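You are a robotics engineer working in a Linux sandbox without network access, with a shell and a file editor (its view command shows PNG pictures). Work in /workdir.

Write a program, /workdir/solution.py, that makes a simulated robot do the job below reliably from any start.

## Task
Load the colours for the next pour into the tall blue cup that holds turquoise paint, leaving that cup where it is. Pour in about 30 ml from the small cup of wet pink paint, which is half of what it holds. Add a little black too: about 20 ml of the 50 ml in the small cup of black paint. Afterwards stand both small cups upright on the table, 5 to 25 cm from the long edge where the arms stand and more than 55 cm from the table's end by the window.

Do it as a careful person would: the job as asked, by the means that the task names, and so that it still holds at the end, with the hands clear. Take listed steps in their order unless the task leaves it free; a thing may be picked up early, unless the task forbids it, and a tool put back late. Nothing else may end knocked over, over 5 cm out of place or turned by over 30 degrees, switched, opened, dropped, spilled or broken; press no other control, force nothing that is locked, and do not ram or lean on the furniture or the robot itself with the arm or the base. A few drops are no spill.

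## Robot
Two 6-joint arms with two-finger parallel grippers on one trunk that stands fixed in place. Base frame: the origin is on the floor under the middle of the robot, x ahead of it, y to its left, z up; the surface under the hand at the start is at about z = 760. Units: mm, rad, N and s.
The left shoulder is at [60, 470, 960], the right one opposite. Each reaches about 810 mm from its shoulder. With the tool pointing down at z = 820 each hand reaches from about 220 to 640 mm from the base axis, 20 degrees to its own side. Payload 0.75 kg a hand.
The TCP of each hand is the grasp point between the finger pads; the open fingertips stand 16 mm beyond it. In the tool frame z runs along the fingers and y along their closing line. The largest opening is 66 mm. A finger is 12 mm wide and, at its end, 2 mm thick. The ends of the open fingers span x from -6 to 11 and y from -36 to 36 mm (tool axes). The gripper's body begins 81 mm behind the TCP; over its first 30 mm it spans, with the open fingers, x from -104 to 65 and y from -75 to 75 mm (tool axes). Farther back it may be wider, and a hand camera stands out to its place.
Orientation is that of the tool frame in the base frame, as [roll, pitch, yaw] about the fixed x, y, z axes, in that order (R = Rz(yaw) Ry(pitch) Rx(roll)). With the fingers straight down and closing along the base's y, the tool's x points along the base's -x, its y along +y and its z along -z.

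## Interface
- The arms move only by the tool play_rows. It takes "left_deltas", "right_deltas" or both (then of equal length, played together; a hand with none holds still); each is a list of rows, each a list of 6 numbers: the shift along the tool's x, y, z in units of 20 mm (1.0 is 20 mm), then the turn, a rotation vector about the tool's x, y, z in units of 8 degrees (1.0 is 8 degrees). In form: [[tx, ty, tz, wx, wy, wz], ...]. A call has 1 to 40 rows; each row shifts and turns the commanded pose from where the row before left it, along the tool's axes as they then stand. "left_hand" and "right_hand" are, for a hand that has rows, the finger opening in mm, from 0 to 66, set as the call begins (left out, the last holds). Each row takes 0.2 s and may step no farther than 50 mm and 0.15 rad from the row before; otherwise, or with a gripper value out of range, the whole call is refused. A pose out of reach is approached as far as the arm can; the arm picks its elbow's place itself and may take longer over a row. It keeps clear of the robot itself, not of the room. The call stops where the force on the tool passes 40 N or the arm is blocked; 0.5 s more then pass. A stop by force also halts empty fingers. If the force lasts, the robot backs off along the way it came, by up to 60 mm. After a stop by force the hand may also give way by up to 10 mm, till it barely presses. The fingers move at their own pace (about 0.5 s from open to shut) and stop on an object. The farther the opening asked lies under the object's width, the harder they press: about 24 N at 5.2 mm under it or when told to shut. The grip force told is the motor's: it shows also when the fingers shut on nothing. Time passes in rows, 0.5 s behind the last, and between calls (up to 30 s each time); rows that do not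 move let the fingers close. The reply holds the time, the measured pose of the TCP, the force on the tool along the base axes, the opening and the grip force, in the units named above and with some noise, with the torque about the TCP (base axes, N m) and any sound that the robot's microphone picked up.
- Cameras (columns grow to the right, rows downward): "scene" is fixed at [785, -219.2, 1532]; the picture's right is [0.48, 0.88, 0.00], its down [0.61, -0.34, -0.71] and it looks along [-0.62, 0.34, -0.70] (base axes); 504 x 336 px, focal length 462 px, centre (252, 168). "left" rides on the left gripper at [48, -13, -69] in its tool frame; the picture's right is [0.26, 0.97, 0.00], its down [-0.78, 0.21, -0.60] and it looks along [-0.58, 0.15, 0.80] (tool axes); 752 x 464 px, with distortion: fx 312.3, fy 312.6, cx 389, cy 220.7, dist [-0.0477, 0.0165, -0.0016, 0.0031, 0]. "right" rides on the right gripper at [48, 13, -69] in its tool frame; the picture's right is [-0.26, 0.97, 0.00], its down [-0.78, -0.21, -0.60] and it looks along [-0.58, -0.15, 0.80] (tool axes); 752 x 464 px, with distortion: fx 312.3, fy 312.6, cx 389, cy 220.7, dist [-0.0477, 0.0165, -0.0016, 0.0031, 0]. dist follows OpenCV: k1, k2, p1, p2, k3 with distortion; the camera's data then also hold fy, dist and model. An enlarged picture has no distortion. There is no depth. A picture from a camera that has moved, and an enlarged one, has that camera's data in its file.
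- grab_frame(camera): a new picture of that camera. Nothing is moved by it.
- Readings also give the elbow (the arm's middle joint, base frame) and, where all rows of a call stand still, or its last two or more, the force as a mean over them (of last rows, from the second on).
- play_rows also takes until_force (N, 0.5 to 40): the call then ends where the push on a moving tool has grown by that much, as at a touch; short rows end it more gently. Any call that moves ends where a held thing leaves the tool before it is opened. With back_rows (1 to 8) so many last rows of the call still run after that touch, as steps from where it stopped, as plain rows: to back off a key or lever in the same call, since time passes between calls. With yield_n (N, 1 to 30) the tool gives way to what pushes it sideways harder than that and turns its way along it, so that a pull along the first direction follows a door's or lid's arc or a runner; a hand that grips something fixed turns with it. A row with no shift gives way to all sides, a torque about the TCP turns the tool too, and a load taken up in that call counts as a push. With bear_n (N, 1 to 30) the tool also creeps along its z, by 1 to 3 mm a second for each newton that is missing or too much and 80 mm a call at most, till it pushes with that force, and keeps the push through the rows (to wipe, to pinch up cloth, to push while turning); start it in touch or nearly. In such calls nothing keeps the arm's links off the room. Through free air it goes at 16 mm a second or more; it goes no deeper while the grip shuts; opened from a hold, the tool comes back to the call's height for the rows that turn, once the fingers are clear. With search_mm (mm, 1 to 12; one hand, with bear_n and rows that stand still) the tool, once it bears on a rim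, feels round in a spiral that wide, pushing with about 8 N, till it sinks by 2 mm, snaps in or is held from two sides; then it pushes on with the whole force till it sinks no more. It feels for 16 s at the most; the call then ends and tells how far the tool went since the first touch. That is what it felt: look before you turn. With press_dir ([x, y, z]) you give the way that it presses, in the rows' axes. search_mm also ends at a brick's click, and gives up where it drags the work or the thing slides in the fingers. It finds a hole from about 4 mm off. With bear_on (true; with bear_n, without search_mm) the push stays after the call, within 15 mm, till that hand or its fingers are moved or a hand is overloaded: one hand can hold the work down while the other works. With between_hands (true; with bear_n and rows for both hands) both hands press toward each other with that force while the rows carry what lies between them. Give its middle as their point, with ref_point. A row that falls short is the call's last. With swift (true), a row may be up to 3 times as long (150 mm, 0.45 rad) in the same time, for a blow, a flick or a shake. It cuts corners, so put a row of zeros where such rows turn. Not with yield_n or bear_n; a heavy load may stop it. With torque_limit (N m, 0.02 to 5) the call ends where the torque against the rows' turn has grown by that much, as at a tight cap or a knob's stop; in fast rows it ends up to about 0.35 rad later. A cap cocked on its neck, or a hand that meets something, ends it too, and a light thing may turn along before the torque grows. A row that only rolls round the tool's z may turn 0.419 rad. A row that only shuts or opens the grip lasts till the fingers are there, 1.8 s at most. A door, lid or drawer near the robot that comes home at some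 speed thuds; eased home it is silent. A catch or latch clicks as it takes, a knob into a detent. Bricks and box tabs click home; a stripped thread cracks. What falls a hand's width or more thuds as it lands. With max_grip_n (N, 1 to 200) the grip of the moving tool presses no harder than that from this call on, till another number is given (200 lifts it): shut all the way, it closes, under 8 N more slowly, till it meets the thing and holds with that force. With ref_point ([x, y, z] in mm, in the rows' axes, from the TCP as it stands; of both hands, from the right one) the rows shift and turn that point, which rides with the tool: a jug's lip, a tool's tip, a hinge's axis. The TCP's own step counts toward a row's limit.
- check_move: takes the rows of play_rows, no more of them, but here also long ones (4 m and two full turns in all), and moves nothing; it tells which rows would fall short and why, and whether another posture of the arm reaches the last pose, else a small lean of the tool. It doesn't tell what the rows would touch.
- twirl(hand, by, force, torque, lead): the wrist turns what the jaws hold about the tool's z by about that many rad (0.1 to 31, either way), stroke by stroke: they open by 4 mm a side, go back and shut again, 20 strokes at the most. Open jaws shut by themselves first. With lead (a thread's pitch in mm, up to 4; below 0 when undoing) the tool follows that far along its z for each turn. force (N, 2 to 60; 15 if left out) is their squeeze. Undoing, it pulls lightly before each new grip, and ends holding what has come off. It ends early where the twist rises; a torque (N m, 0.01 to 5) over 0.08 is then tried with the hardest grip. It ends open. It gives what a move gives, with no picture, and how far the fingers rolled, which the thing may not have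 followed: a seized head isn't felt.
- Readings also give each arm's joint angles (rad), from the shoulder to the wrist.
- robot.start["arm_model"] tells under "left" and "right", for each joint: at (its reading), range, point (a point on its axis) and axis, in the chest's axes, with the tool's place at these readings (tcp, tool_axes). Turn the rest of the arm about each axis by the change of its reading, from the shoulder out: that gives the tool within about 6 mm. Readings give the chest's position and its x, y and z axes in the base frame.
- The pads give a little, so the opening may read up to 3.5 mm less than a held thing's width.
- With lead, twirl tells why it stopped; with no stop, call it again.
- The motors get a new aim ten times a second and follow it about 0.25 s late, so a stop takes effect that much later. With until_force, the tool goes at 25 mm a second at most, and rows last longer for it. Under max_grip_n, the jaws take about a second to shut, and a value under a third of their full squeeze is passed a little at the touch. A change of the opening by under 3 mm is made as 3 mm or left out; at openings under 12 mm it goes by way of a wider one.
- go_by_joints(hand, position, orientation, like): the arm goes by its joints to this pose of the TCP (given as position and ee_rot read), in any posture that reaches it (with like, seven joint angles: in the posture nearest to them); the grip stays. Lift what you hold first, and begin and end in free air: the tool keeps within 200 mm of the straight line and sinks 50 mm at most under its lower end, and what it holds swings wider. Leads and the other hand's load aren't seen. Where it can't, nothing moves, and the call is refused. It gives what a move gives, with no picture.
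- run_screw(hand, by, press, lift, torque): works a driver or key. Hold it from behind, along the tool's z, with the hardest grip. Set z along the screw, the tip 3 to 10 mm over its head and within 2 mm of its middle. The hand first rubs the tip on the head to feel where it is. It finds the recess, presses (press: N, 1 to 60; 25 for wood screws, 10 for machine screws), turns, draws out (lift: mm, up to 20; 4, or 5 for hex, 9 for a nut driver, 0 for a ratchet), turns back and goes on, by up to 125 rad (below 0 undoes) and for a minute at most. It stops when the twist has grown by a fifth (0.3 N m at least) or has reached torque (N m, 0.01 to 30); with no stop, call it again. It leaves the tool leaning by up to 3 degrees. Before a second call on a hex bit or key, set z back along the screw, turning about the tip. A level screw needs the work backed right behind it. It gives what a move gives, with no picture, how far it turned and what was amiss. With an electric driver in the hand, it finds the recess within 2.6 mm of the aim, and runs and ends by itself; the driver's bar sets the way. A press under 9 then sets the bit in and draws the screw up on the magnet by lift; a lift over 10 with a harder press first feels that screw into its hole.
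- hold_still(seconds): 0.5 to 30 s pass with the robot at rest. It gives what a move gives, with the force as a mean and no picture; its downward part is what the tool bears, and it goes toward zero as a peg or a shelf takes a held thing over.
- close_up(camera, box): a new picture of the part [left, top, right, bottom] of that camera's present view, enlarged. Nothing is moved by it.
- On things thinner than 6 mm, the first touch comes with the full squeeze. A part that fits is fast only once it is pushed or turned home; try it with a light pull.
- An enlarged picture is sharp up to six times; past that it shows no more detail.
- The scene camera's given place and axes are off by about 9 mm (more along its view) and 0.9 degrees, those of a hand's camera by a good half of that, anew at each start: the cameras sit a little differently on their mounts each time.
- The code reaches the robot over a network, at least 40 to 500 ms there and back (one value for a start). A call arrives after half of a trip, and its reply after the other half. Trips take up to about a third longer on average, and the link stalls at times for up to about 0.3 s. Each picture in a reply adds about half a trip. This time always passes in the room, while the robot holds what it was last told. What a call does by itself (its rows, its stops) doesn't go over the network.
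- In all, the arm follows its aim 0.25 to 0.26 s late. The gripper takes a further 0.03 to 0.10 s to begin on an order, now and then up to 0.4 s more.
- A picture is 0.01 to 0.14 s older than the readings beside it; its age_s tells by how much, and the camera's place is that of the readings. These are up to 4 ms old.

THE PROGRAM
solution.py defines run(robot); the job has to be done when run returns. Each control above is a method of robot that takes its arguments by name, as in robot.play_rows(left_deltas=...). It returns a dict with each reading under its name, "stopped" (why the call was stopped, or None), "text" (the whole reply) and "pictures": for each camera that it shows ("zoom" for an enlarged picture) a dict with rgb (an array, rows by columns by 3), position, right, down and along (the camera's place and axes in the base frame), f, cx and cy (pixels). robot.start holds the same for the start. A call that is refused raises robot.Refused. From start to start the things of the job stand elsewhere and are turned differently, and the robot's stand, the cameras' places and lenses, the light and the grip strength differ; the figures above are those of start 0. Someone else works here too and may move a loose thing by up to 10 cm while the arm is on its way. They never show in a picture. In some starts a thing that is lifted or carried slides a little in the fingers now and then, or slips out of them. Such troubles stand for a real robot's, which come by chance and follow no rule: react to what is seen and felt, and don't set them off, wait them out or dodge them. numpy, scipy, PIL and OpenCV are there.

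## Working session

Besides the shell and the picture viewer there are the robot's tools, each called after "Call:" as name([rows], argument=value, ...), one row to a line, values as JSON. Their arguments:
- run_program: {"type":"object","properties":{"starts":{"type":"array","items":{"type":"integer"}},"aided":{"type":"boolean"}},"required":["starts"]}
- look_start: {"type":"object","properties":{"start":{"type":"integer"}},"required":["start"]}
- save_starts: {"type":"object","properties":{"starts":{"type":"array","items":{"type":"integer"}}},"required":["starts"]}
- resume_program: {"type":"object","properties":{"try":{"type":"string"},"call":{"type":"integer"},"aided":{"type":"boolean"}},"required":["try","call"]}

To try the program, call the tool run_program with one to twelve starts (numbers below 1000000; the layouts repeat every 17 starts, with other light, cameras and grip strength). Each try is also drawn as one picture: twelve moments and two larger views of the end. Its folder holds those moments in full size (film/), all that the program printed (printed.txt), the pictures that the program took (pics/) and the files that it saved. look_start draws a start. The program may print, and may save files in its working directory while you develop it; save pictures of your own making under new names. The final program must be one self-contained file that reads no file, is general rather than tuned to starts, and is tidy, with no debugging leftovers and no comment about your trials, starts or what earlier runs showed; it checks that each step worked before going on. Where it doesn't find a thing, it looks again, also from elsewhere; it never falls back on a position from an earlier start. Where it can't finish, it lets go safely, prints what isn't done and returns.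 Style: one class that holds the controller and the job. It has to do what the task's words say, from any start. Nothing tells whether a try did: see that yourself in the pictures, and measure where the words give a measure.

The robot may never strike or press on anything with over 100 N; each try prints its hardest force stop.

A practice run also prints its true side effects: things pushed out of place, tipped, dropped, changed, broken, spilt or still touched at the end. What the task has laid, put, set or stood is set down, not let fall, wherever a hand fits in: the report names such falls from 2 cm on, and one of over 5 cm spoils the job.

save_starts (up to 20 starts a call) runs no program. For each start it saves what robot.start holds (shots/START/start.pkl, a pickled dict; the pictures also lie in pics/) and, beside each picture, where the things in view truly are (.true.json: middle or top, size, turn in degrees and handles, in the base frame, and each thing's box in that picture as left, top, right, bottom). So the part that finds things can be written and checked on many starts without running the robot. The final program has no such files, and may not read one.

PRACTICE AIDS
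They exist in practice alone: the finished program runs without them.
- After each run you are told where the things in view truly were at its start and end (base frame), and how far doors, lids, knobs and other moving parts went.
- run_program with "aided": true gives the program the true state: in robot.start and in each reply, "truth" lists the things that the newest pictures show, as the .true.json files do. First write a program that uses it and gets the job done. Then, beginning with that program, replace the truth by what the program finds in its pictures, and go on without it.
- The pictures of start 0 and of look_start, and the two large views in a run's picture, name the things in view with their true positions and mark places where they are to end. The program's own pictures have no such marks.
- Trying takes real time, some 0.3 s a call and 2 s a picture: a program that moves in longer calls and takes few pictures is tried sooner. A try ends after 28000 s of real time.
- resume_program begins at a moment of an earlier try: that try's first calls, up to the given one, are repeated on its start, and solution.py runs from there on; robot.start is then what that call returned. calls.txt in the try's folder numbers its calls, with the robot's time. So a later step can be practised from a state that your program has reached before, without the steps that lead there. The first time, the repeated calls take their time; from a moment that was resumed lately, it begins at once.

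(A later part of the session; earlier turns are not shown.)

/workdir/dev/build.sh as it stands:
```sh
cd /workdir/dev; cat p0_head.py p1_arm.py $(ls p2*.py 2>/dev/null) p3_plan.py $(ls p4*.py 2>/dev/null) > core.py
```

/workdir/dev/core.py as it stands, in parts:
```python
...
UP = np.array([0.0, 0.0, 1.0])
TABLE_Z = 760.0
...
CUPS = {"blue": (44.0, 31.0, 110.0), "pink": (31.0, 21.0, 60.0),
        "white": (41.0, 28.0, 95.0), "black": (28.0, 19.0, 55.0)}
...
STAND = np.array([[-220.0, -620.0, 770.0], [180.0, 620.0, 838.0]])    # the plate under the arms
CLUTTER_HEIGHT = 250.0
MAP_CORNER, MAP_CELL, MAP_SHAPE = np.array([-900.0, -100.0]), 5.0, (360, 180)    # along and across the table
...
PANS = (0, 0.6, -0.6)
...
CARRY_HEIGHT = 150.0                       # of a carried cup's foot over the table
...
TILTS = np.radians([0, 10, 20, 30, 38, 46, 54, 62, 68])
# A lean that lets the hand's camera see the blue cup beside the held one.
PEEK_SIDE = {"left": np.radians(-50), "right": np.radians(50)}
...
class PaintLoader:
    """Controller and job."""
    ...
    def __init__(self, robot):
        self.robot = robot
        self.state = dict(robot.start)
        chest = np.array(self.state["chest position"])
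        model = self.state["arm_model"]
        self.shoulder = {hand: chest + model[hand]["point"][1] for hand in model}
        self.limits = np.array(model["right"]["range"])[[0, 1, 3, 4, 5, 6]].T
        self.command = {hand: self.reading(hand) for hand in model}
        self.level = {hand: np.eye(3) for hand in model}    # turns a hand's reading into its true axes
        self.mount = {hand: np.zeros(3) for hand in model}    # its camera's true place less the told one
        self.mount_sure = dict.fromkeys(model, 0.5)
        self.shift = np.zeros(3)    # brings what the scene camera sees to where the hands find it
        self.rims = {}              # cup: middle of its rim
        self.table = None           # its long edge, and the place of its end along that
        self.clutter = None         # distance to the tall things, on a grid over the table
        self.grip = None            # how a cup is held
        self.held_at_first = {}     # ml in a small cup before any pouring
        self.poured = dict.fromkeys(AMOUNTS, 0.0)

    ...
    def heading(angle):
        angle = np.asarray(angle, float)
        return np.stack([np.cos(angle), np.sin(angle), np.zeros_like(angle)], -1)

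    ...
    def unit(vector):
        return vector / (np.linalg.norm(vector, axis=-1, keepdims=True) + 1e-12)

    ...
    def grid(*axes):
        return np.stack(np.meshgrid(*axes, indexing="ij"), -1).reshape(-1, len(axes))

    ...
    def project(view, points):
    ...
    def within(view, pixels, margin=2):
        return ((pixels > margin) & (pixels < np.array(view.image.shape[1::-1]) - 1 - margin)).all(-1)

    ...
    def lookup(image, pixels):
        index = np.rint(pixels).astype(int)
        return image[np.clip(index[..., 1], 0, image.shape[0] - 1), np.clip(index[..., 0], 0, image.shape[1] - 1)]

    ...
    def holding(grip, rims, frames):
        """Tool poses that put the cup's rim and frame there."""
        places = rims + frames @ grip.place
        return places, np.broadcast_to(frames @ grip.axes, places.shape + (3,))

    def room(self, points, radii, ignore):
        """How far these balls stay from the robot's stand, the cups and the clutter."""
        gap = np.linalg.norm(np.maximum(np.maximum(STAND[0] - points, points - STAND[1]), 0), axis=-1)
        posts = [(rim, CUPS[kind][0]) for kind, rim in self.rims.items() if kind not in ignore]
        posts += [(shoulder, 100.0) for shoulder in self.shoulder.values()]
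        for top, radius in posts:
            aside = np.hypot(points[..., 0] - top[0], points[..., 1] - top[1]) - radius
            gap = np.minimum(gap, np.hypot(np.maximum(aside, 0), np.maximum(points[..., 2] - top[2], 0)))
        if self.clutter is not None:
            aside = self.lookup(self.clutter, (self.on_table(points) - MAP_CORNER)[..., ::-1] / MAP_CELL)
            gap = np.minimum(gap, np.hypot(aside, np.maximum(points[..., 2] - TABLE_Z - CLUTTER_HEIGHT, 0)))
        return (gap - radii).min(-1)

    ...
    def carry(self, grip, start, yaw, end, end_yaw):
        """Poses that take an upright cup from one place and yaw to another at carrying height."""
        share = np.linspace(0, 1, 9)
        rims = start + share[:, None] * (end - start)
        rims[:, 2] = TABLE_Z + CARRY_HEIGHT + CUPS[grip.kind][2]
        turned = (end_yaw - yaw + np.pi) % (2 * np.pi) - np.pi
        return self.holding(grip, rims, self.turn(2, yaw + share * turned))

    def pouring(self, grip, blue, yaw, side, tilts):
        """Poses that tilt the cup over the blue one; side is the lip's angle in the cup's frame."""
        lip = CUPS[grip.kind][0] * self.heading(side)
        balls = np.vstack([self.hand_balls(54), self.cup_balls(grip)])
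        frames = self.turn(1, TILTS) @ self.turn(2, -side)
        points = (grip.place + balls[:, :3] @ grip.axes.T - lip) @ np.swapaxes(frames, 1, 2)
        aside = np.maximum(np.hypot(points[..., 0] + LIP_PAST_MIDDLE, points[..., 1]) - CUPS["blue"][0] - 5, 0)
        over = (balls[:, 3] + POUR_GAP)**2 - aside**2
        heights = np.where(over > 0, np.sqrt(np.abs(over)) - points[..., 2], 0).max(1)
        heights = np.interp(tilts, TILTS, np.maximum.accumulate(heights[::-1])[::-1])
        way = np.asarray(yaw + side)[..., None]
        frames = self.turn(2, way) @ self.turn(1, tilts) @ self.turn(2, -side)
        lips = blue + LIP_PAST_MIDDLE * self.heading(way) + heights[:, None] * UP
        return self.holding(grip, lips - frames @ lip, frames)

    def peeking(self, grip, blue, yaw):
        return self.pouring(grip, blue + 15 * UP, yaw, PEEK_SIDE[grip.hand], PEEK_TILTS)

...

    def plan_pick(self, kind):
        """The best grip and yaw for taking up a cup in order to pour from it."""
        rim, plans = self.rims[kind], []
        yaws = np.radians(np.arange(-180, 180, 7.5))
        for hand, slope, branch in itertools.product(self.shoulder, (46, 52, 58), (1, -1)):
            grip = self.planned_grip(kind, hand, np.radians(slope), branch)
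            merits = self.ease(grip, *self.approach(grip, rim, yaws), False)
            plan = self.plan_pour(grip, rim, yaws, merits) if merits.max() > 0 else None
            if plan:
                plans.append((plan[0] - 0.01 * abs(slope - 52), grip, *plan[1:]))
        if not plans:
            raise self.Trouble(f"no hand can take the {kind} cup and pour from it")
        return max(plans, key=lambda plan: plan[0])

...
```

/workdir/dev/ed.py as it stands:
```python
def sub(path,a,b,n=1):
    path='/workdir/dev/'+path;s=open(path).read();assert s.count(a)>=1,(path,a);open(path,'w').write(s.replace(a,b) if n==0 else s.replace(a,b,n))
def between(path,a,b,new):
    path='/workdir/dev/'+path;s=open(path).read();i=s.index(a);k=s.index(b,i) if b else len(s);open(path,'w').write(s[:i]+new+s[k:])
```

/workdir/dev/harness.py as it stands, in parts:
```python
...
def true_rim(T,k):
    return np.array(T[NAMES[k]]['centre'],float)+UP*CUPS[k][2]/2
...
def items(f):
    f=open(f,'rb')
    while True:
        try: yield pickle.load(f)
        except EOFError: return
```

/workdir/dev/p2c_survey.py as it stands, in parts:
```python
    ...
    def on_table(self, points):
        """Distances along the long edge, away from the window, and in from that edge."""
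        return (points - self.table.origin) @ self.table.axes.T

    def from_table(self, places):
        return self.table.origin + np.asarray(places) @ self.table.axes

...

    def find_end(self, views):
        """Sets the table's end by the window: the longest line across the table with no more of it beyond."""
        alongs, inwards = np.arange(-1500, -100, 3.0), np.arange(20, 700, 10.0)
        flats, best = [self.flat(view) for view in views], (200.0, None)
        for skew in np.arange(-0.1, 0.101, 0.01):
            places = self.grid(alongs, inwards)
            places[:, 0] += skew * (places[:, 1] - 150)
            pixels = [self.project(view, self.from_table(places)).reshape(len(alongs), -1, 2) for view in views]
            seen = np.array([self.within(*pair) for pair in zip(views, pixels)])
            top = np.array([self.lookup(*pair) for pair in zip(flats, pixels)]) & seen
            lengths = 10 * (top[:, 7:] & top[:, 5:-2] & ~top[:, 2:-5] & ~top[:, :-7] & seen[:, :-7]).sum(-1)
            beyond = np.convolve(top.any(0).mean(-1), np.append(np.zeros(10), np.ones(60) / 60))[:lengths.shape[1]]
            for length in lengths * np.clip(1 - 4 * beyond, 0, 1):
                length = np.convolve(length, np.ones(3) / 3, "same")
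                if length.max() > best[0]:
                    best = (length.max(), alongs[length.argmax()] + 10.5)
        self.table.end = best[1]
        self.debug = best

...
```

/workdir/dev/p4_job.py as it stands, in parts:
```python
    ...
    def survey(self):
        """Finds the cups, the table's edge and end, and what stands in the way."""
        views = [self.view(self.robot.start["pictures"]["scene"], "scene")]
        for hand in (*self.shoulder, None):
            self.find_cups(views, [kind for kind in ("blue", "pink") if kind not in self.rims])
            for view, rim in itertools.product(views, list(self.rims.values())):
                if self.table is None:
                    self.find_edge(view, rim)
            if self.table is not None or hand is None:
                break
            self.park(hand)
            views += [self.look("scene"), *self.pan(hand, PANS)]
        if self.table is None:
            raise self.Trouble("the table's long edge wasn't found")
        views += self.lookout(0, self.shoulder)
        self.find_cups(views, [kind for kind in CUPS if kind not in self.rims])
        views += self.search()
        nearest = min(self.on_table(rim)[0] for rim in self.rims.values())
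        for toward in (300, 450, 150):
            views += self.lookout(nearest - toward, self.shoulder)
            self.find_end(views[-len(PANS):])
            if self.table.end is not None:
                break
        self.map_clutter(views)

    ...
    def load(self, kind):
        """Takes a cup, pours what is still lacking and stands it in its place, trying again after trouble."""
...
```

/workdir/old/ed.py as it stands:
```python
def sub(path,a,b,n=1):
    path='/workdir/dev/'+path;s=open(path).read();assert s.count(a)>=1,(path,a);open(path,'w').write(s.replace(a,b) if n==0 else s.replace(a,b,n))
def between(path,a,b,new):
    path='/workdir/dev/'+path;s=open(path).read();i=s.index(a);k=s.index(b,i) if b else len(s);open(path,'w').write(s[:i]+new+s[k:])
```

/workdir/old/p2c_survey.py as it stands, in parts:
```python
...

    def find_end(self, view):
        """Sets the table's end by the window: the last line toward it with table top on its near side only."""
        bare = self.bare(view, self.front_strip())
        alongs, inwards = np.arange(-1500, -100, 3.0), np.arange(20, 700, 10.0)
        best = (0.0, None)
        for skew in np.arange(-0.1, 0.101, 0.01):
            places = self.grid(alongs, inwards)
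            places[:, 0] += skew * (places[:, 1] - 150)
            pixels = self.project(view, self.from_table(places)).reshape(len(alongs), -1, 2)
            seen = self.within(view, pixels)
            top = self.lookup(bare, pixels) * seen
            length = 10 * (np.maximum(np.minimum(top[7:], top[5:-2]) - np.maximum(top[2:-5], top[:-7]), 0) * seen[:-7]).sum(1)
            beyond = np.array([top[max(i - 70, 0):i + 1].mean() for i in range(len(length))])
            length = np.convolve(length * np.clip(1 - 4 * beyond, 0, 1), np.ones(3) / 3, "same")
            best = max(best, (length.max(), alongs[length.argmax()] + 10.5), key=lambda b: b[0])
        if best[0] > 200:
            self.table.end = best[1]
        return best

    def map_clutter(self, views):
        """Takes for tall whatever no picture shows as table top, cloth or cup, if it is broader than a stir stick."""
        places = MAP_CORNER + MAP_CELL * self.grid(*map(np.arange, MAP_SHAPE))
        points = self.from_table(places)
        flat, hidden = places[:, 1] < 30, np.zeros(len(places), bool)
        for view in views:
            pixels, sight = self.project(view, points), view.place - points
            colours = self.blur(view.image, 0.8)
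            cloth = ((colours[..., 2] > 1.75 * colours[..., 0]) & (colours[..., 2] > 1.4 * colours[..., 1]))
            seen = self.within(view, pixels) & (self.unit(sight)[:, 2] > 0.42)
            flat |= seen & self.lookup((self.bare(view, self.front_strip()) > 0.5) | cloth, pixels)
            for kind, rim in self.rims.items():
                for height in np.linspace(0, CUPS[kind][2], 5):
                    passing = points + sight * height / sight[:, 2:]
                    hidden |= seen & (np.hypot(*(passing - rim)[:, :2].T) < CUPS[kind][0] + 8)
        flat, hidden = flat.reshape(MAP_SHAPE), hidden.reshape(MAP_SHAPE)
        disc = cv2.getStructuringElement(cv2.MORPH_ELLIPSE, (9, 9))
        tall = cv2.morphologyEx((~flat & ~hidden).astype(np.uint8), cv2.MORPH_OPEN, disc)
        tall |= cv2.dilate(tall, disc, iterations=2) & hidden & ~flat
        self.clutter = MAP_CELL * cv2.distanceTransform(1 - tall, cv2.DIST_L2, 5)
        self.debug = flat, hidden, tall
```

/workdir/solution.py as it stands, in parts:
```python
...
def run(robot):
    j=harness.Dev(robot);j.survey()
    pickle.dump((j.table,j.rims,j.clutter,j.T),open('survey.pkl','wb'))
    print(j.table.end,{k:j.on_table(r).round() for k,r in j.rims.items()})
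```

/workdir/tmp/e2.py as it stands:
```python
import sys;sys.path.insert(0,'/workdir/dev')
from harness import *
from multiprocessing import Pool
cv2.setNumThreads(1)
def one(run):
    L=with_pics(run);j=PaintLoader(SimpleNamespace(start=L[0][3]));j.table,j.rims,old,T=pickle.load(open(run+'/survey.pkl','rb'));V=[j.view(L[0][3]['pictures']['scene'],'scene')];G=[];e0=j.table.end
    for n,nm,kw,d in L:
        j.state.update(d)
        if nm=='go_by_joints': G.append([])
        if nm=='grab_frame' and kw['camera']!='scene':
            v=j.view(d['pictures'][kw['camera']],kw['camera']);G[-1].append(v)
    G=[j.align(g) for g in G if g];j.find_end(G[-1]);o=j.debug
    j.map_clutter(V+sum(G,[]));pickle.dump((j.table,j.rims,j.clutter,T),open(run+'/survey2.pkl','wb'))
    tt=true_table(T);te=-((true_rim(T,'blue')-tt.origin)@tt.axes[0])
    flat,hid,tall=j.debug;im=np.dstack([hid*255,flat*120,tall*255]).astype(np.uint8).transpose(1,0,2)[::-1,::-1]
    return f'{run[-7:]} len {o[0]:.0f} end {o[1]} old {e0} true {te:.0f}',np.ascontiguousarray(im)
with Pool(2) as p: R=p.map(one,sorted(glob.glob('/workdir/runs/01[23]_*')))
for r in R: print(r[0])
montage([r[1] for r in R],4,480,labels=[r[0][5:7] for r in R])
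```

View /workdir/tmp/a.png

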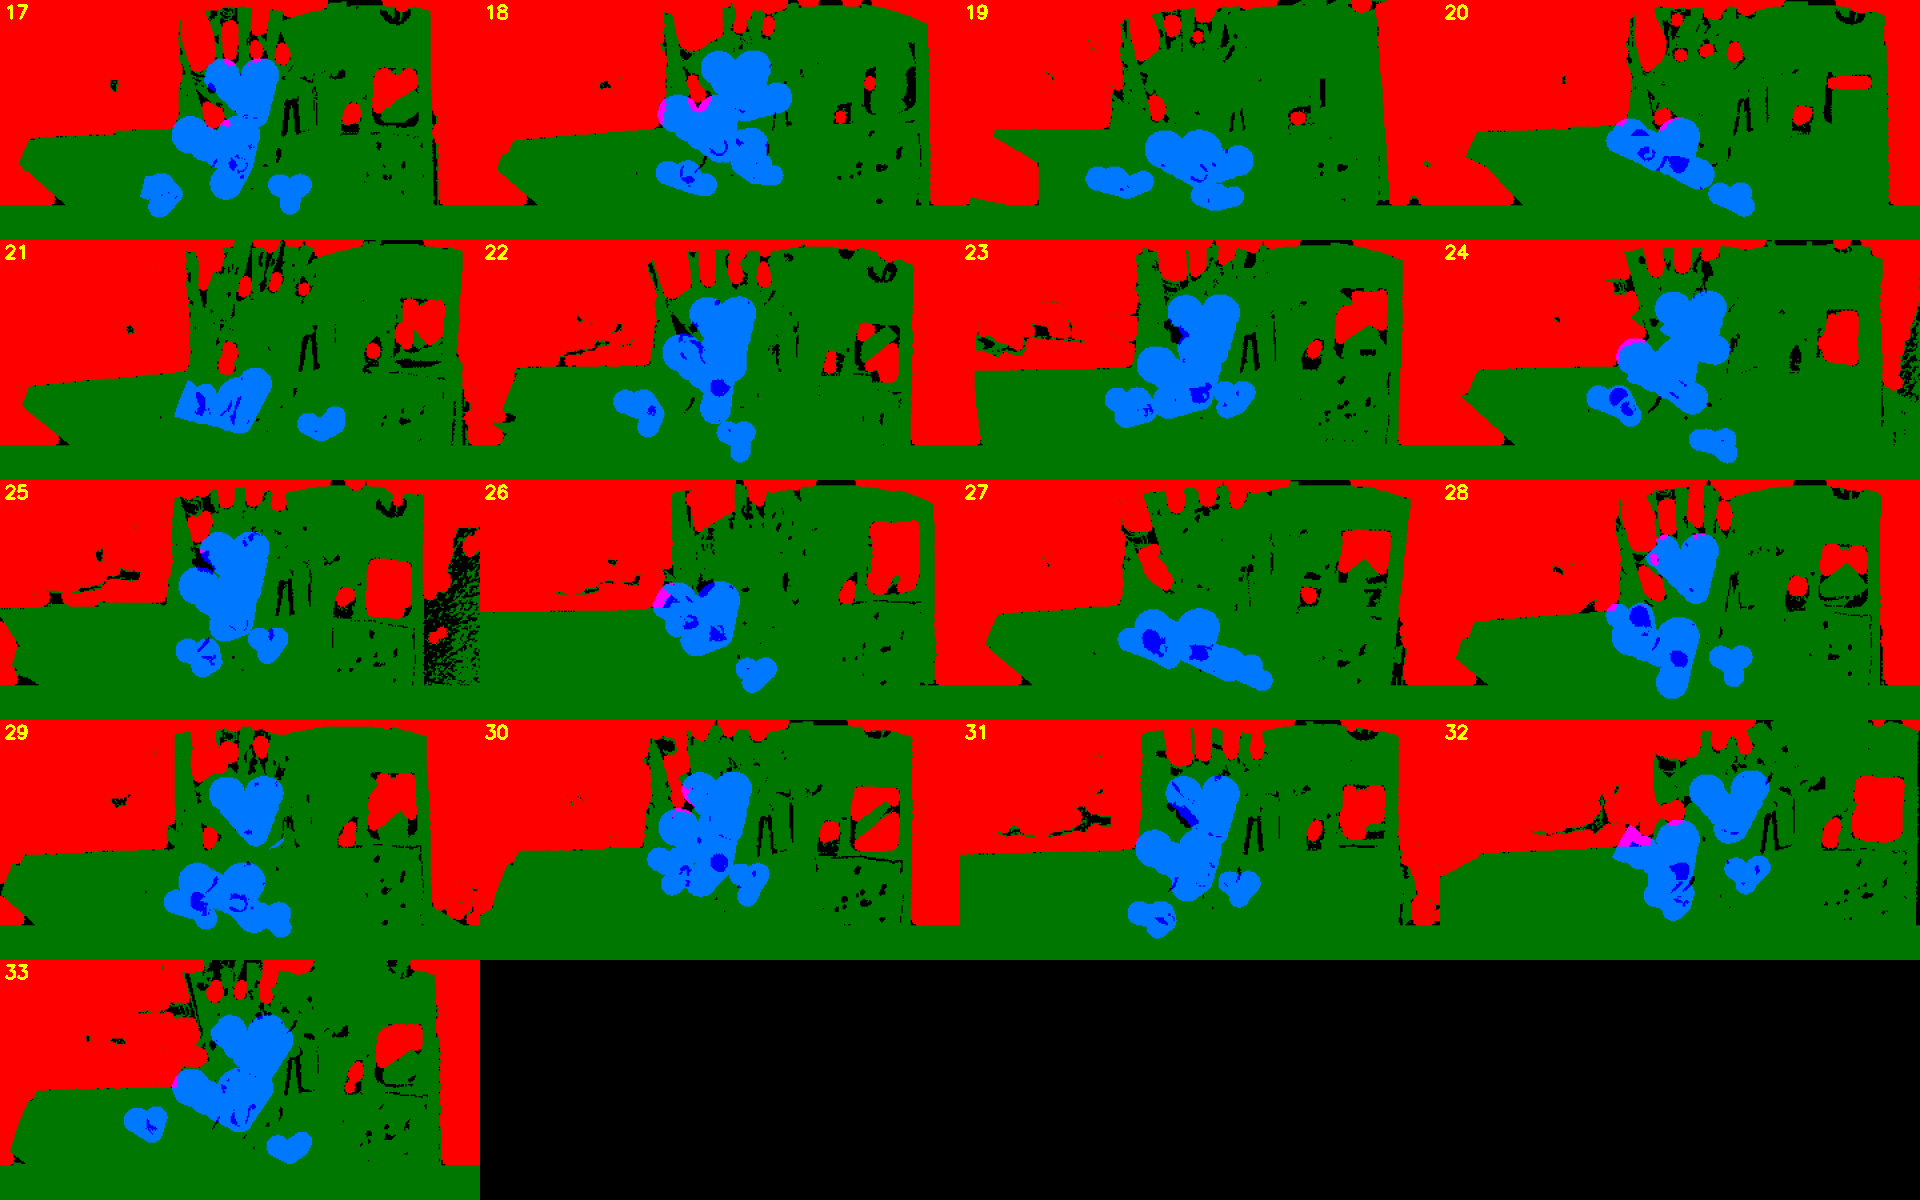

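```bash
cd /workdir/dev; python3 - <<'E'
from ed import *
between('p2c_survey.py','    def find_end',None,'''    def find_end(self, view):
        """The table's end by the window, a line across it with table on the near side only: its length and place."""
        flat = self.flat(view)
        alongs, inwards = np.arange(-1500, -100, 3.0), np.arange(20, 700, 10.0)
        best = (0.0, 0.0)
        for skew in np.arange(-0.1, 0.101, 0.01):
            places = self.grid(alongs, inwards)
            places[:, 0] += skew * (places[:, 1] - 150)
            pixels = self.project(view, self.from_table(places)).reshape(len(alongs), -1, 2)
            seen = self.within(view, pixels)
            top = self.lookup(flat, pixels) & seen
            length = 10 * (top[7:] & top[5:-2] & ~top[2:-5] & ~top[:-7] & seen[:-7]).sum(1)
            beyond = np.convolve(top.mean(1), np.ones(70) / 70)[:len(length)]
            length = np.convolve(length * np.clip(1 - 3 * beyond, 0, 1), np.ones(3) / 3, "same")
            best = max(best, (length.max(), alongs[length.argmax()] + 10.5))
        return best

    def map_clutter(self, views):
        """Takes for tall whatever no picture shows as flat or as a cup, if it is broader than a stir stick."""
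        def disc(diameter):
            return cv2.getStructuringElement(cv2.MORPH_ELLIPSE, (int(diameter / MAP_CELL),) * 2)

        places = MAP_CORNER + MAP_CELL * self.grid(*map(np.arange, MAP_SHAPE)).reshape(*MAP_SHAPE, 2)
        points = self.from_table(places)
        covered, hidden = (places[..., 1] > 30).astype(np.uint8), np.zeros(MAP_SHAPE, bool)
        for view in views:
            pixels, sight = self.project(view, points), view.place - points
            seen = self.within(view, pixels) & (self.unit(sight)[..., 2] > 0.42)
            behind = np.zeros(MAP_SHAPE, bool)
            for kind, rim in self.rims.items():
                for height in np.linspace(0, CUPS[kind][2], 5):
                    passing = points + sight * height / sight[..., 2:]
                    behind |= np.linalg.norm((passing - rim)[..., :2], axis=-1) < CUPS[kind][0] + 5
            cover = (~seen | behind | ~self.lookup(self.flat(view), pixels)).astype(np.uint8)
            covered &= cv2.dilate(cv2.morphologyEx(cover, cv2.MORPH_OPEN, disc(35)), disc(25))
            hidden |= behind & seen
        hidden = cv2.dilate(hidden.astype(np.uint8), disc(35))
        tall = cv2.morphologyEx(covered & ~hidden, cv2.MORPH_OPEN, disc(35))
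        tall |= cv2.dilate(tall, disc(85)) & covered
        for kind, rim in self.rims.items():
            tall[np.linalg.norm((points - rim)[..., :2], axis=-1) < CUPS[kind][0] + 25] = 0
        self.clutter = MAP_CELL * cv2.distanceTransform(1 - tall, cv2.DIST_L2, 5)
        self.debug = covered == 0, hidden, tall

''')
sub('p4_job.py','''            self.find_end(views[-len(PANS):])
            if self.table.end is not None:
                break
''','''            length, end = max(map(self.find_end, views[-len(PANS):]))
            if length > 300:
                self.table.end = end
                break
''')
E
sh build.sh; cd ..; python3 - <<'E'
s=open('tmp/e2.py').read()
s=s.replace("j.find_end(G[-1]);o=j.debug","E=[j.find_end(v) for v in G[-1]];o=max(E);j.table.end=o[1]")
s=s.replace("    return f'{run[-7:]}","""    im=np.ascontiguousarray(im);import json
    for c in ['scene','left','right']:
        for t in json.load(open(f'/workdir/shots/{int(run[-2:])%17}/pics/000_{c}.true.json'))['things']: T.setdefault(t['name'],t)
    for nm,r in (('black paint bottle',35),('white mixing cup',41)):
        if nm in T:
            u=(j.on_table(np.array(T[nm]['centre'])+j.rims['blue']-true_rim(T,'blue'))-MAP_CORNER)/5;cv2.circle(im,(int(359-u[0]),int(179-u[1])),r//5,(255,255,255),1)
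    return f'{[(round(a),b) for a,b in np.array(E).tolist()]} {run[-7:]}""").replace("r[0][5:7]","r[0].split('start')[1][:2]")
open('tmp/e2.py','w').write(s)
E
python3 tmp/e2.py
```

```text
[(417, -724.5), (363, -718.5), (603, -727.5)] start17 len 603 end -727.5 old -736.5 true -759
[(323, -787.5), (423, -787.5), (593, -790.5)] start18 len 593 end -790.5 old -790.5 true -793
[(307, -706.5), (397, -706.5), (530, -706.5)] start19 len 530 end -706.5 old -700.5 true -718
[(520, -763.5), (280, -769.5), (610, -763.5)] start20 len 610 end -763.5 old -766.5 true -792
[(623, -799.5), (258, -802.5), (558, -793.5)] start21 len 623 end -799.5 old -796.5 true -810
[(323, -709.5), (420, -709.5), (600, -718.5)] start22 len 600 end -718.5 old -730.5 true -748
[(423, -745.5), (407, -745.5), (600, -748.5)] start23 len 600 end -748.5 old -751.5 true -748
[(593, -730.5), (276, -685.5), (38, -1486.5)] start24 len 593 end -730.5 old -730.5 true -768
[(505, -688.5), (383, -688.5), (65, -691.5)] start25 len 505 end -688.5 old -691.5 true -727
[(343, -799.5), (400, -790.5), (573, -805.5)] start26 len 573 end -805.5 old -817.5 true -815
[(451, -730.5), (355, -733.5), (470, -730.5)] start27 len 470 end -730.5 old -721.5 true -710
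[(513, -754.5), (251, -754.5), (580, -751.5)] start28 len 580 end -751.5 old -742.5 true -765
[(357, -718.5), (450, -718.5), (561, -721.5)] start29 len 561 end -721.5 old -373.5 true -760
[(463, -718.5), (400, -718.5), (583, -721.5)] start30 len 583 end -721.5 old -718.5 true -731
[(513, -739.5), (143, -745.5), (584, -742.5)] start31 len 584 end -742.5 old -736.5 true -755
[(433, -886.5), (477, -880.5), (573, -889.5)] start32 len 573 end -889.5 old -883.5 true -894
[(530, -745.5), (322, -733.5), (607, -745.5)] start33 len 607 end -745.5 old -745.5 true -767
```

View /workdir/tmp/a.png

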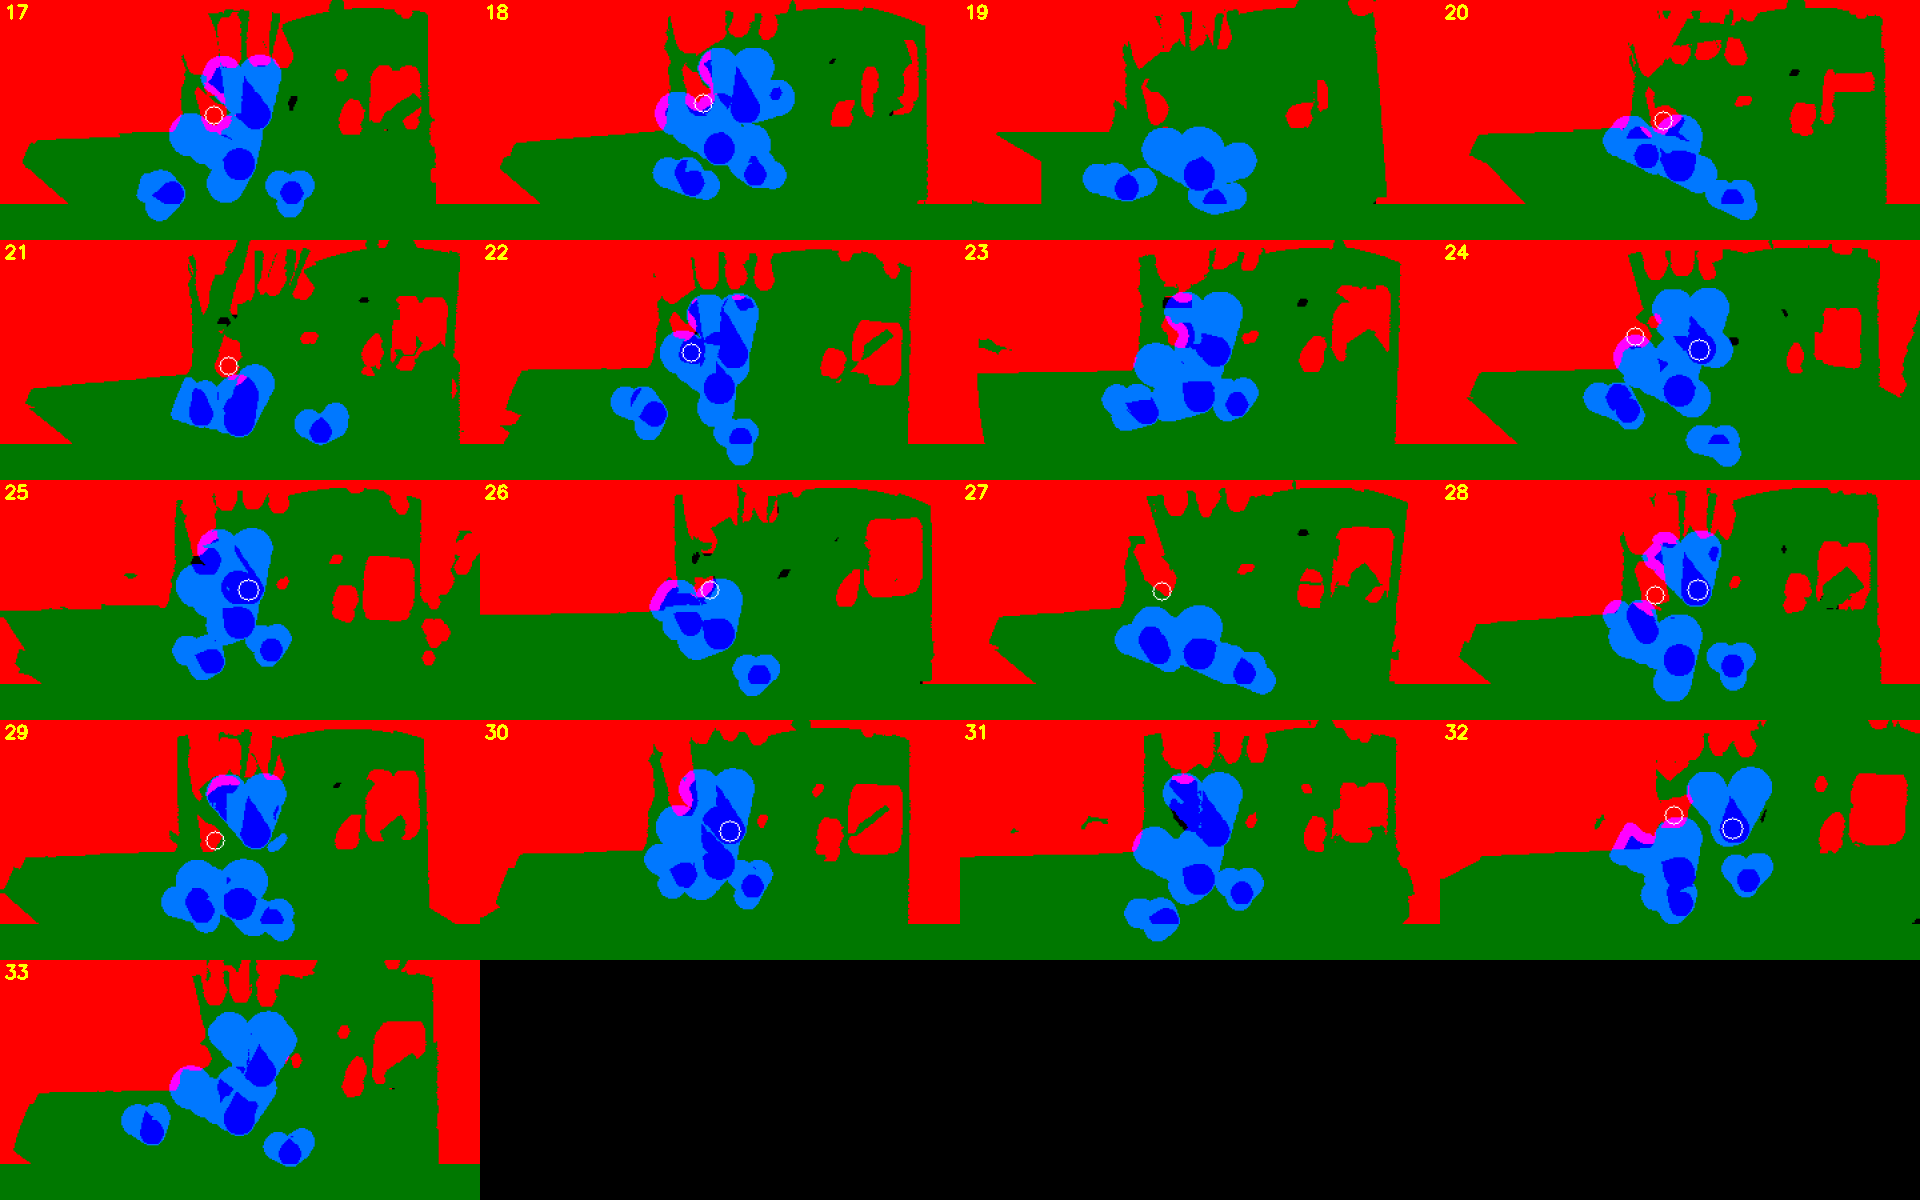

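```bash
cd /workdir/dev; python3 - <<'E'
from ed import *
between('p2c_survey.py','    def map_clutter',None,'''    def map_clutter(self, views):
        """Takes for tall whatever no picture shows as flat or as a cup, if it is broader than a stir stick."""
        def disc(diameter):
            return cv2.getStructuringElement(cv2.MORPH_ELLIPSE, (int(diameter / MAP_CELL),) * 2)

        def broad(cells):
            return cv2.morphologyEx(cells.astype(np.uint8), cv2.MORPH_OPEN, disc(35))

        places = MAP_CORNER + MAP_CELL * self.grid(*map(np.arange, MAP_SHAPE)).reshape(*MAP_SHAPE, 2)
        points = self.from_table(places)
        covered = np.array([places[..., 1] > 30] * 3)    # at the table, and at two heights over the small cups
        hidden = np.zeros(MAP_SHAPE, bool)
        for view in views:
            flat, sight = self.flat(view), view.place - points
            steep = self.unit(sight)[..., 2] > 0.42
            behind = np.zeros(MAP_SHAPE, bool)
            for kind, rim in self.rims.items():
                for height in np.linspace(0, CUPS[kind][2], 5):
                    passing = points + sight * height / sight[..., 2:]
                    behind |= np.linalg.norm((passing - rim)[..., :2], axis=-1) < CUPS[kind][0] + 5
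            hidden |= behind & steep
            for layer, height in enumerate((0, 70, 130)):
                pixels = self.project(view, points + height * UP)
                clear = steep & self.within(view, pixels) & self.lookup(flat, pixels) & ~(behind & (height == 0))
                covered[layer] &= cv2.dilate(broad(~clear), disc(25)) > 0
        hidden = cv2.dilate(hidden.astype(np.uint8), disc(35)) > 0
        tall = covered[0] & ~hidden | covered.all(0)
        for kind, rim in self.rims.items():
            tall[np.linalg.norm((points - rim)[..., :2], axis=-1) < CUPS[kind][0] + 25] = False
        self.clutter = MAP_CELL * cv2.distanceTransform(1 - broad(tall), cv2.DIST_L2, 5)
        self.debug = ~covered[0], hidden, broad(tall)

''')
E
sh build.sh; cd ..; python3 tmp/e2.py >/dev/null
```

```text
(no output)
```

View /workdir/tmp/a.png

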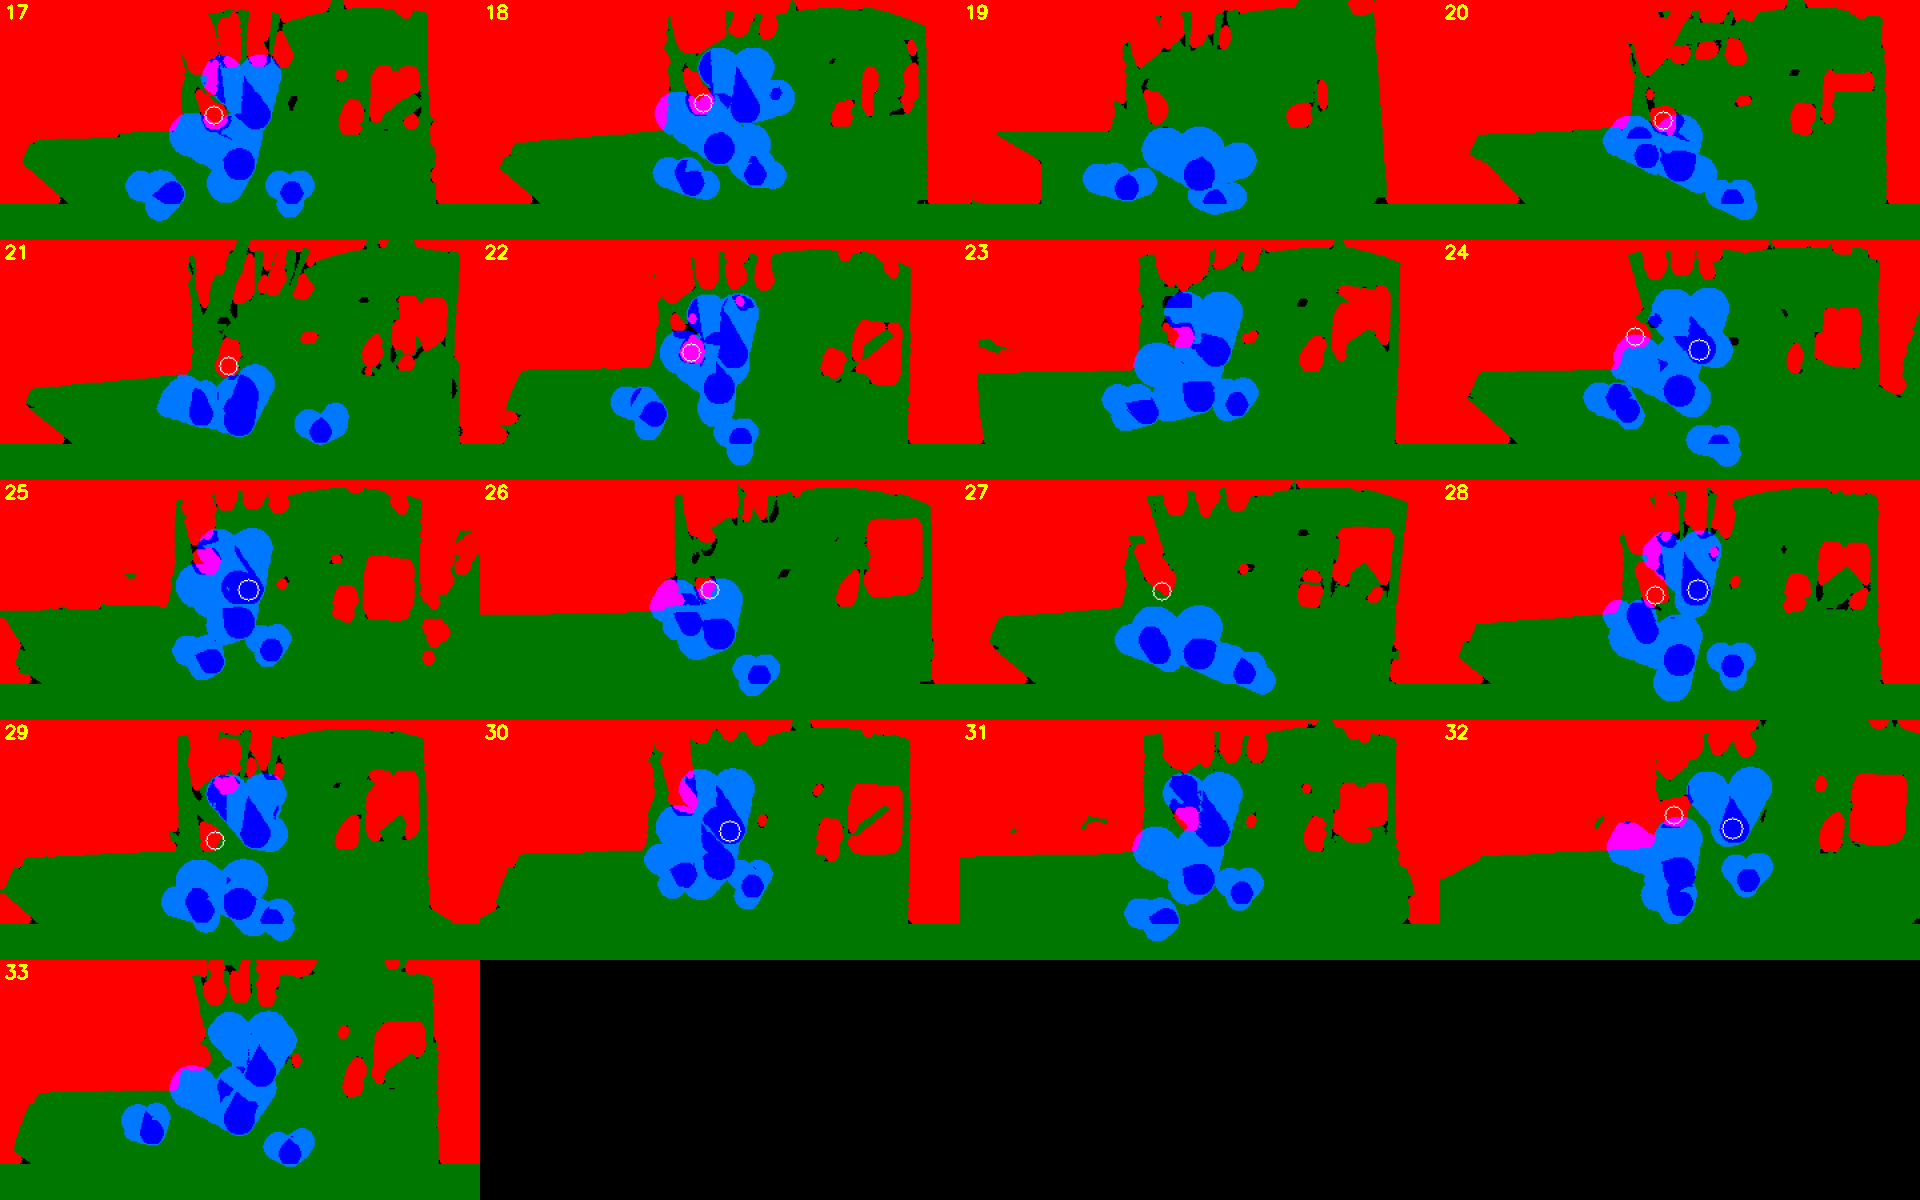

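```bash
cd /workdir/dev; python3 - <<'E'
from ed import *
between('p2c_survey.py','    def map_clutter',None,'''    def map_clutter(self, views):
        """Maps how tall things may be: up to the first layer where some picture shows flat table behind them."""
        def disc(diameter):
            return cv2.getStructuringElement(cv2.MORPH_ELLIPSE, (int(diameter / MAP_CELL),) * 2)

        def broad(cells):
            return cv2.morphologyEx(cells.astype(np.uint8), cv2.MORPH_OPEN, disc(35))

        places = MAP_CORNER + MAP_CELL * self.grid(*map(np.arange, MAP_SHAPE)).reshape(*MAP_SHAPE, 2)
        points, free = self.from_table(places), places[..., 1] < 30
        for kind, rim in self.rims.items():
            free |= np.linalg.norm((points - rim)[..., :2], axis=-1) < CUPS[kind][0] + 25
        covered, hidden = np.array([~free] * (len(LAYERS) - 1)), np.zeros(MAP_SHAPE, np.uint8)
        for view in views:
            flat, sight = self.flat(view), view.place - points
            steep, behind = self.unit(sight)[..., 2] > 0.42, np.zeros(MAP_SHAPE, bool)
            for kind, rim in self.rims.items():
                for height in np.linspace(0, CUPS[kind][2], 5):
                    passing = points + sight * height / sight[..., 2:]
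                    behind |= np.linalg.norm((passing - rim)[..., :2], axis=-1) < CUPS[kind][0] + 5
            hidden |= behind & steep
            for layer, height in zip(covered, LAYERS):
                pixels = self.project(view, points + height * UP)
                clear = steep & self.within(view, pixels) & self.lookup(flat, pixels) & ~(behind & (height == 0))
                layer &= cv2.dilate(broad(~clear), disc(25)) > 0
        covered = np.logical_and.accumulate(covered)
        covered[:-1] &= cv2.dilate(hidden, disc(35)) == 0    # what is low there is taken for the cups themselves
        self.clutter = [(height, MAP_CELL * cv2.distanceTransform(1 - broad(layer), cv2.DIST_L2, 5))
                        for height, layer in zip(LAYERS[1:], covered)]

''')
sub('p0_head.py','CLUTTER_HEIGHT = 250.0','LAYERS = (0.0, 60.0, 125.0, 250.0)         # heights of the map of what stands on the table')
sub('p0_head.py',"self.clutter = None         # distance to the tall things, on a grid over the table","self.clutter = []           # heights, each with a map of the distance to things that tall")
sub('p3_plan.py','''        if self.clutter is not None:
            aside = self.lookup(self.clutter, (self.on_table(points) - MAP_CORNER)[..., ::-1] / MAP_CELL)
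            gap = np.minimum(gap, np.hypot(aside, np.maximum(points[..., 2] - TABLE_Z - CLUTTER_HEIGHT, 0)))
''','''        cells = (self.on_table(points) - MAP_CORNER)[..., ::-1] / MAP_CELL
        for height, aside in self.clutter:
            gap = np.minimum(gap, np.hypot(self.lookup(aside, cells), np.maximum(points[..., 2] - TABLE_Z - height, 0)))
''')
between('p3_plan.py','    def peeking','    def plan_pick','''    def beside_blue(self, grip, yaw):
        """Where the upright held cup's rim lets the hand's camera see the blue cup."""
        rim = self.rims["blue"] - PEEK_DISTANCE * self.heading(yaw + PEEK_SIDE[grip.hand])
        rim[..., 2] = TABLE_Z + CARRY_HEIGHT + CUPS[grip.kind][2]
        return rim

    def plan_pour(self, grip, rim, yaws, merits):
        """The best way to pour from a cup taken up at one of these yaws: merit, yaw, pouring yaw, side."""
        turns, options = np.radians(np.arange(-180, 180, 5)), []
        beside = self.holding(grip, self.beside_blue(grip, turns)[:, None], self.turn(2, turns)[:, None])
        peek = self.ease(grip, *beside, True)
        turns, peek = turns[peek > 0], peek[peek > 0]
        for side in POUR_SIDES if len(turns) else []:
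            ease = np.minimum(self.ease(grip, *self.pouring(grip, turns, side, TILTS), True, ["blue"]), 2 * peek)
            for i, j in itertools.product(np.flatnonzero(merits > 0), np.flatnonzero(ease > 0)):
                turned = abs((turns[j] - yaws[i] + np.pi) % (2 * np.pi) - np.pi)
                worst = min(merits[i], ease[j])
                merit = np.sqrt(worst) + 0.1 * (merits[i] + ease[j]) - 0.05 * turned - 0.15 * side**2
                options.append((merit, worst, yaws[i], turns[j], side))
        best = None
        for merit, worst, yaw, turn, side in sorted(options, reverse=True)[:400]:
            if best and merit <= best[0]:
                break
            places, axes = self.carry(grip, rim, yaw, self.beside_blue(grip, turn), turn)
            ease = self.ease(grip, places[None], axes[None], True)[0]
            if ease > 0:
                merit -= max(np.sqrt(worst) - np.sqrt(ease), 0)
                best = max(best or (-np.inf,), (merit, yaw, turn, side))
        return best

''')
sub('p3_plan.py','def pouring(self, grip, blue, yaw, side, tilts):','def pouring(self, grip, yaw, side, tilts):')
sub('p3_plan.py','lips = blue + LIP','lips = self.rims["blue"] + LIP')
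between('p0_head.py','# A lean that lets','MOVED','''POUR_SIDES = np.radians([-60, -45, -30, -15, 0, 15, 30, 45, 60])    # of the lip, from straight ahead of the fingers
PEEK_SIDE = {"left": np.radians(-60), "right": np.radians(60)}    # where a hand's camera sees past the held cup
PEEK_DISTANCE = 110.0
''')
E
sh build.sh; cd ..; sed -i 's/flat,hid,tall=j.debug;im=np.dstack(\[hid\*255,flat\*120,tall\*255\])/im=np.dstack([255*(c[1]==0) for c in j.clutter])/' tmp/e2.py; python3 tmp/e2.py >/dev/null
cat > tmp/pl.py <<'E'
import sys,time;sys.path.insert(0,'/workdir/dev')
from harness import *
import core
from multiprocessing import Pool
for a in sys.argv[1:]: exec('core.'+a)
def make(run):
    j=PaintLoader(SimpleNamespace(start=load(run)[0][3]));j.table,j.rims,j.clutter,T=pickle.load(open(run+'/survey2.pkl','rb'));return j
def one(run):
    j=make(run);o=run[-2:]+' '
    for k in ('pink','black'):
        t=time.time()
        try: m,g,*a=j.plan_pick(k);o+=f'| {k} {m:.2f} {g.hand[0]} sl {np.degrees(np.arcsin(g.axes[0,0])):.0f} br {g.branch} {np.degrees(a).round()} {time.time()-t:.1f}s '
        except j.Trouble: o+=f'| {k} NONE '
    return o
if __name__=='__main__':
  with Pool(2) as p:
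    for o in p.imap(one,sorted(glob.glob('/workdir/runs/01[23]_*'))): print(o)
E
export OMP_NUM_THREADS=1; python3 tmp/pl.py
```

```text
17 | pink 1.19 l sl 52 br 1 [68. 45.  0.] 0.1s | black 0.90 l sl 46 br 1 [-90. -70. -15.] 0.2s 
18 | pink 1.03 l sl 52 br 1 [45.  5. 45.] 0.1s | black 0.83 l sl 52 br 1 [-38.  10.  30.] 0.1s 
19 | pink 1.16 r sl 52 br 1 [45. 45.  0.] 0.2s | black 1.21 r sl 52 br 1 [-53. -55.   0.] 0.2s 
20 | pink 1.08 l sl 52 br 1 [-75. -70. -15.] 0.2s | black 1.05 l sl 52 br 1 [-98. -70. -15.] 0.2s 
21 | pink 1.21 l sl 52 br 1 [-82. -85.   0.] 0.2s | black 1.08 l sl 52 br 1 [-90. -85.   0.] 0.2s 
22 | pink 1.13 l sl 52 br 1 [22. 20. 30.] 0.1s | black 0.55 l sl 46 br -1 [-98. -50.  60.] 0.3s 
23 | pink 0.49 l sl 46 br 1 [  0. -20.  60.] 0.0s | black 1.05 r sl 46 br 1 [ -7.   0. -45.] 0.1s 
24 | pink 1.17 l sl 52 br 1 [22. 20. 30.] 0.1s | black 0.86 l sl 52 br 1 [-98. -70. -30.] 0.2s 
25 | pink 1.09 l sl 52 br 1 [38. 10. 45.] 0.1s | black 0.98 l sl 52 br 1 [-30.  15.  30.] 0.1s 
26 | pink 0.40 l sl 46 br -1 [-53. -55.  60.] 0.1s | black 0.54 l sl 58 br 1 [-53.  10.  30.] 0.3s 
27 | pink 1.17 l sl 52 br 1 [-90. -90. -30.] 0.1s | black 0.85 r sl 46 br 1 [-38.  10. -45.] 0.1s 
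28 | pink 1.12 l sl 46 br 1 [-60. -85.   0.] 0.2s | black 0.94 l sl 58 br 1 [-135. -155.    0.] 0.3s 
29 | pink 1.10 l sl 46 br 1 [-90. -85. -30.] 0.2s | black 0.99 r sl 46 br 1 [98. 95. 45.] 0.2s 
30 | pink 1.11 l sl 52 br 1 [ 7.  5. 45.] 0.1s | black 0.86 l sl 52 br 1 [-38.  10.  30.] 0.1s 
31 | pink 0.96 r sl 52 br 1 [90. 80. 45.] 0.1s | black 1.11 r sl 52 br 1 [-15.  -5. -45.] 0.1s 
32 | pink 0.81 l sl 58 br 1 [53. 35. 15.] 0.1s | black 0.69 r sl 46 br 1 [  0.  20. -60.] 0.1s 
33 | pink 1.20 l sl 52 br 1 [45. 30. 15.] 0.1s | black 1.02 l sl 52 br 1 [-90. -75. -30.] 0.1s 
```

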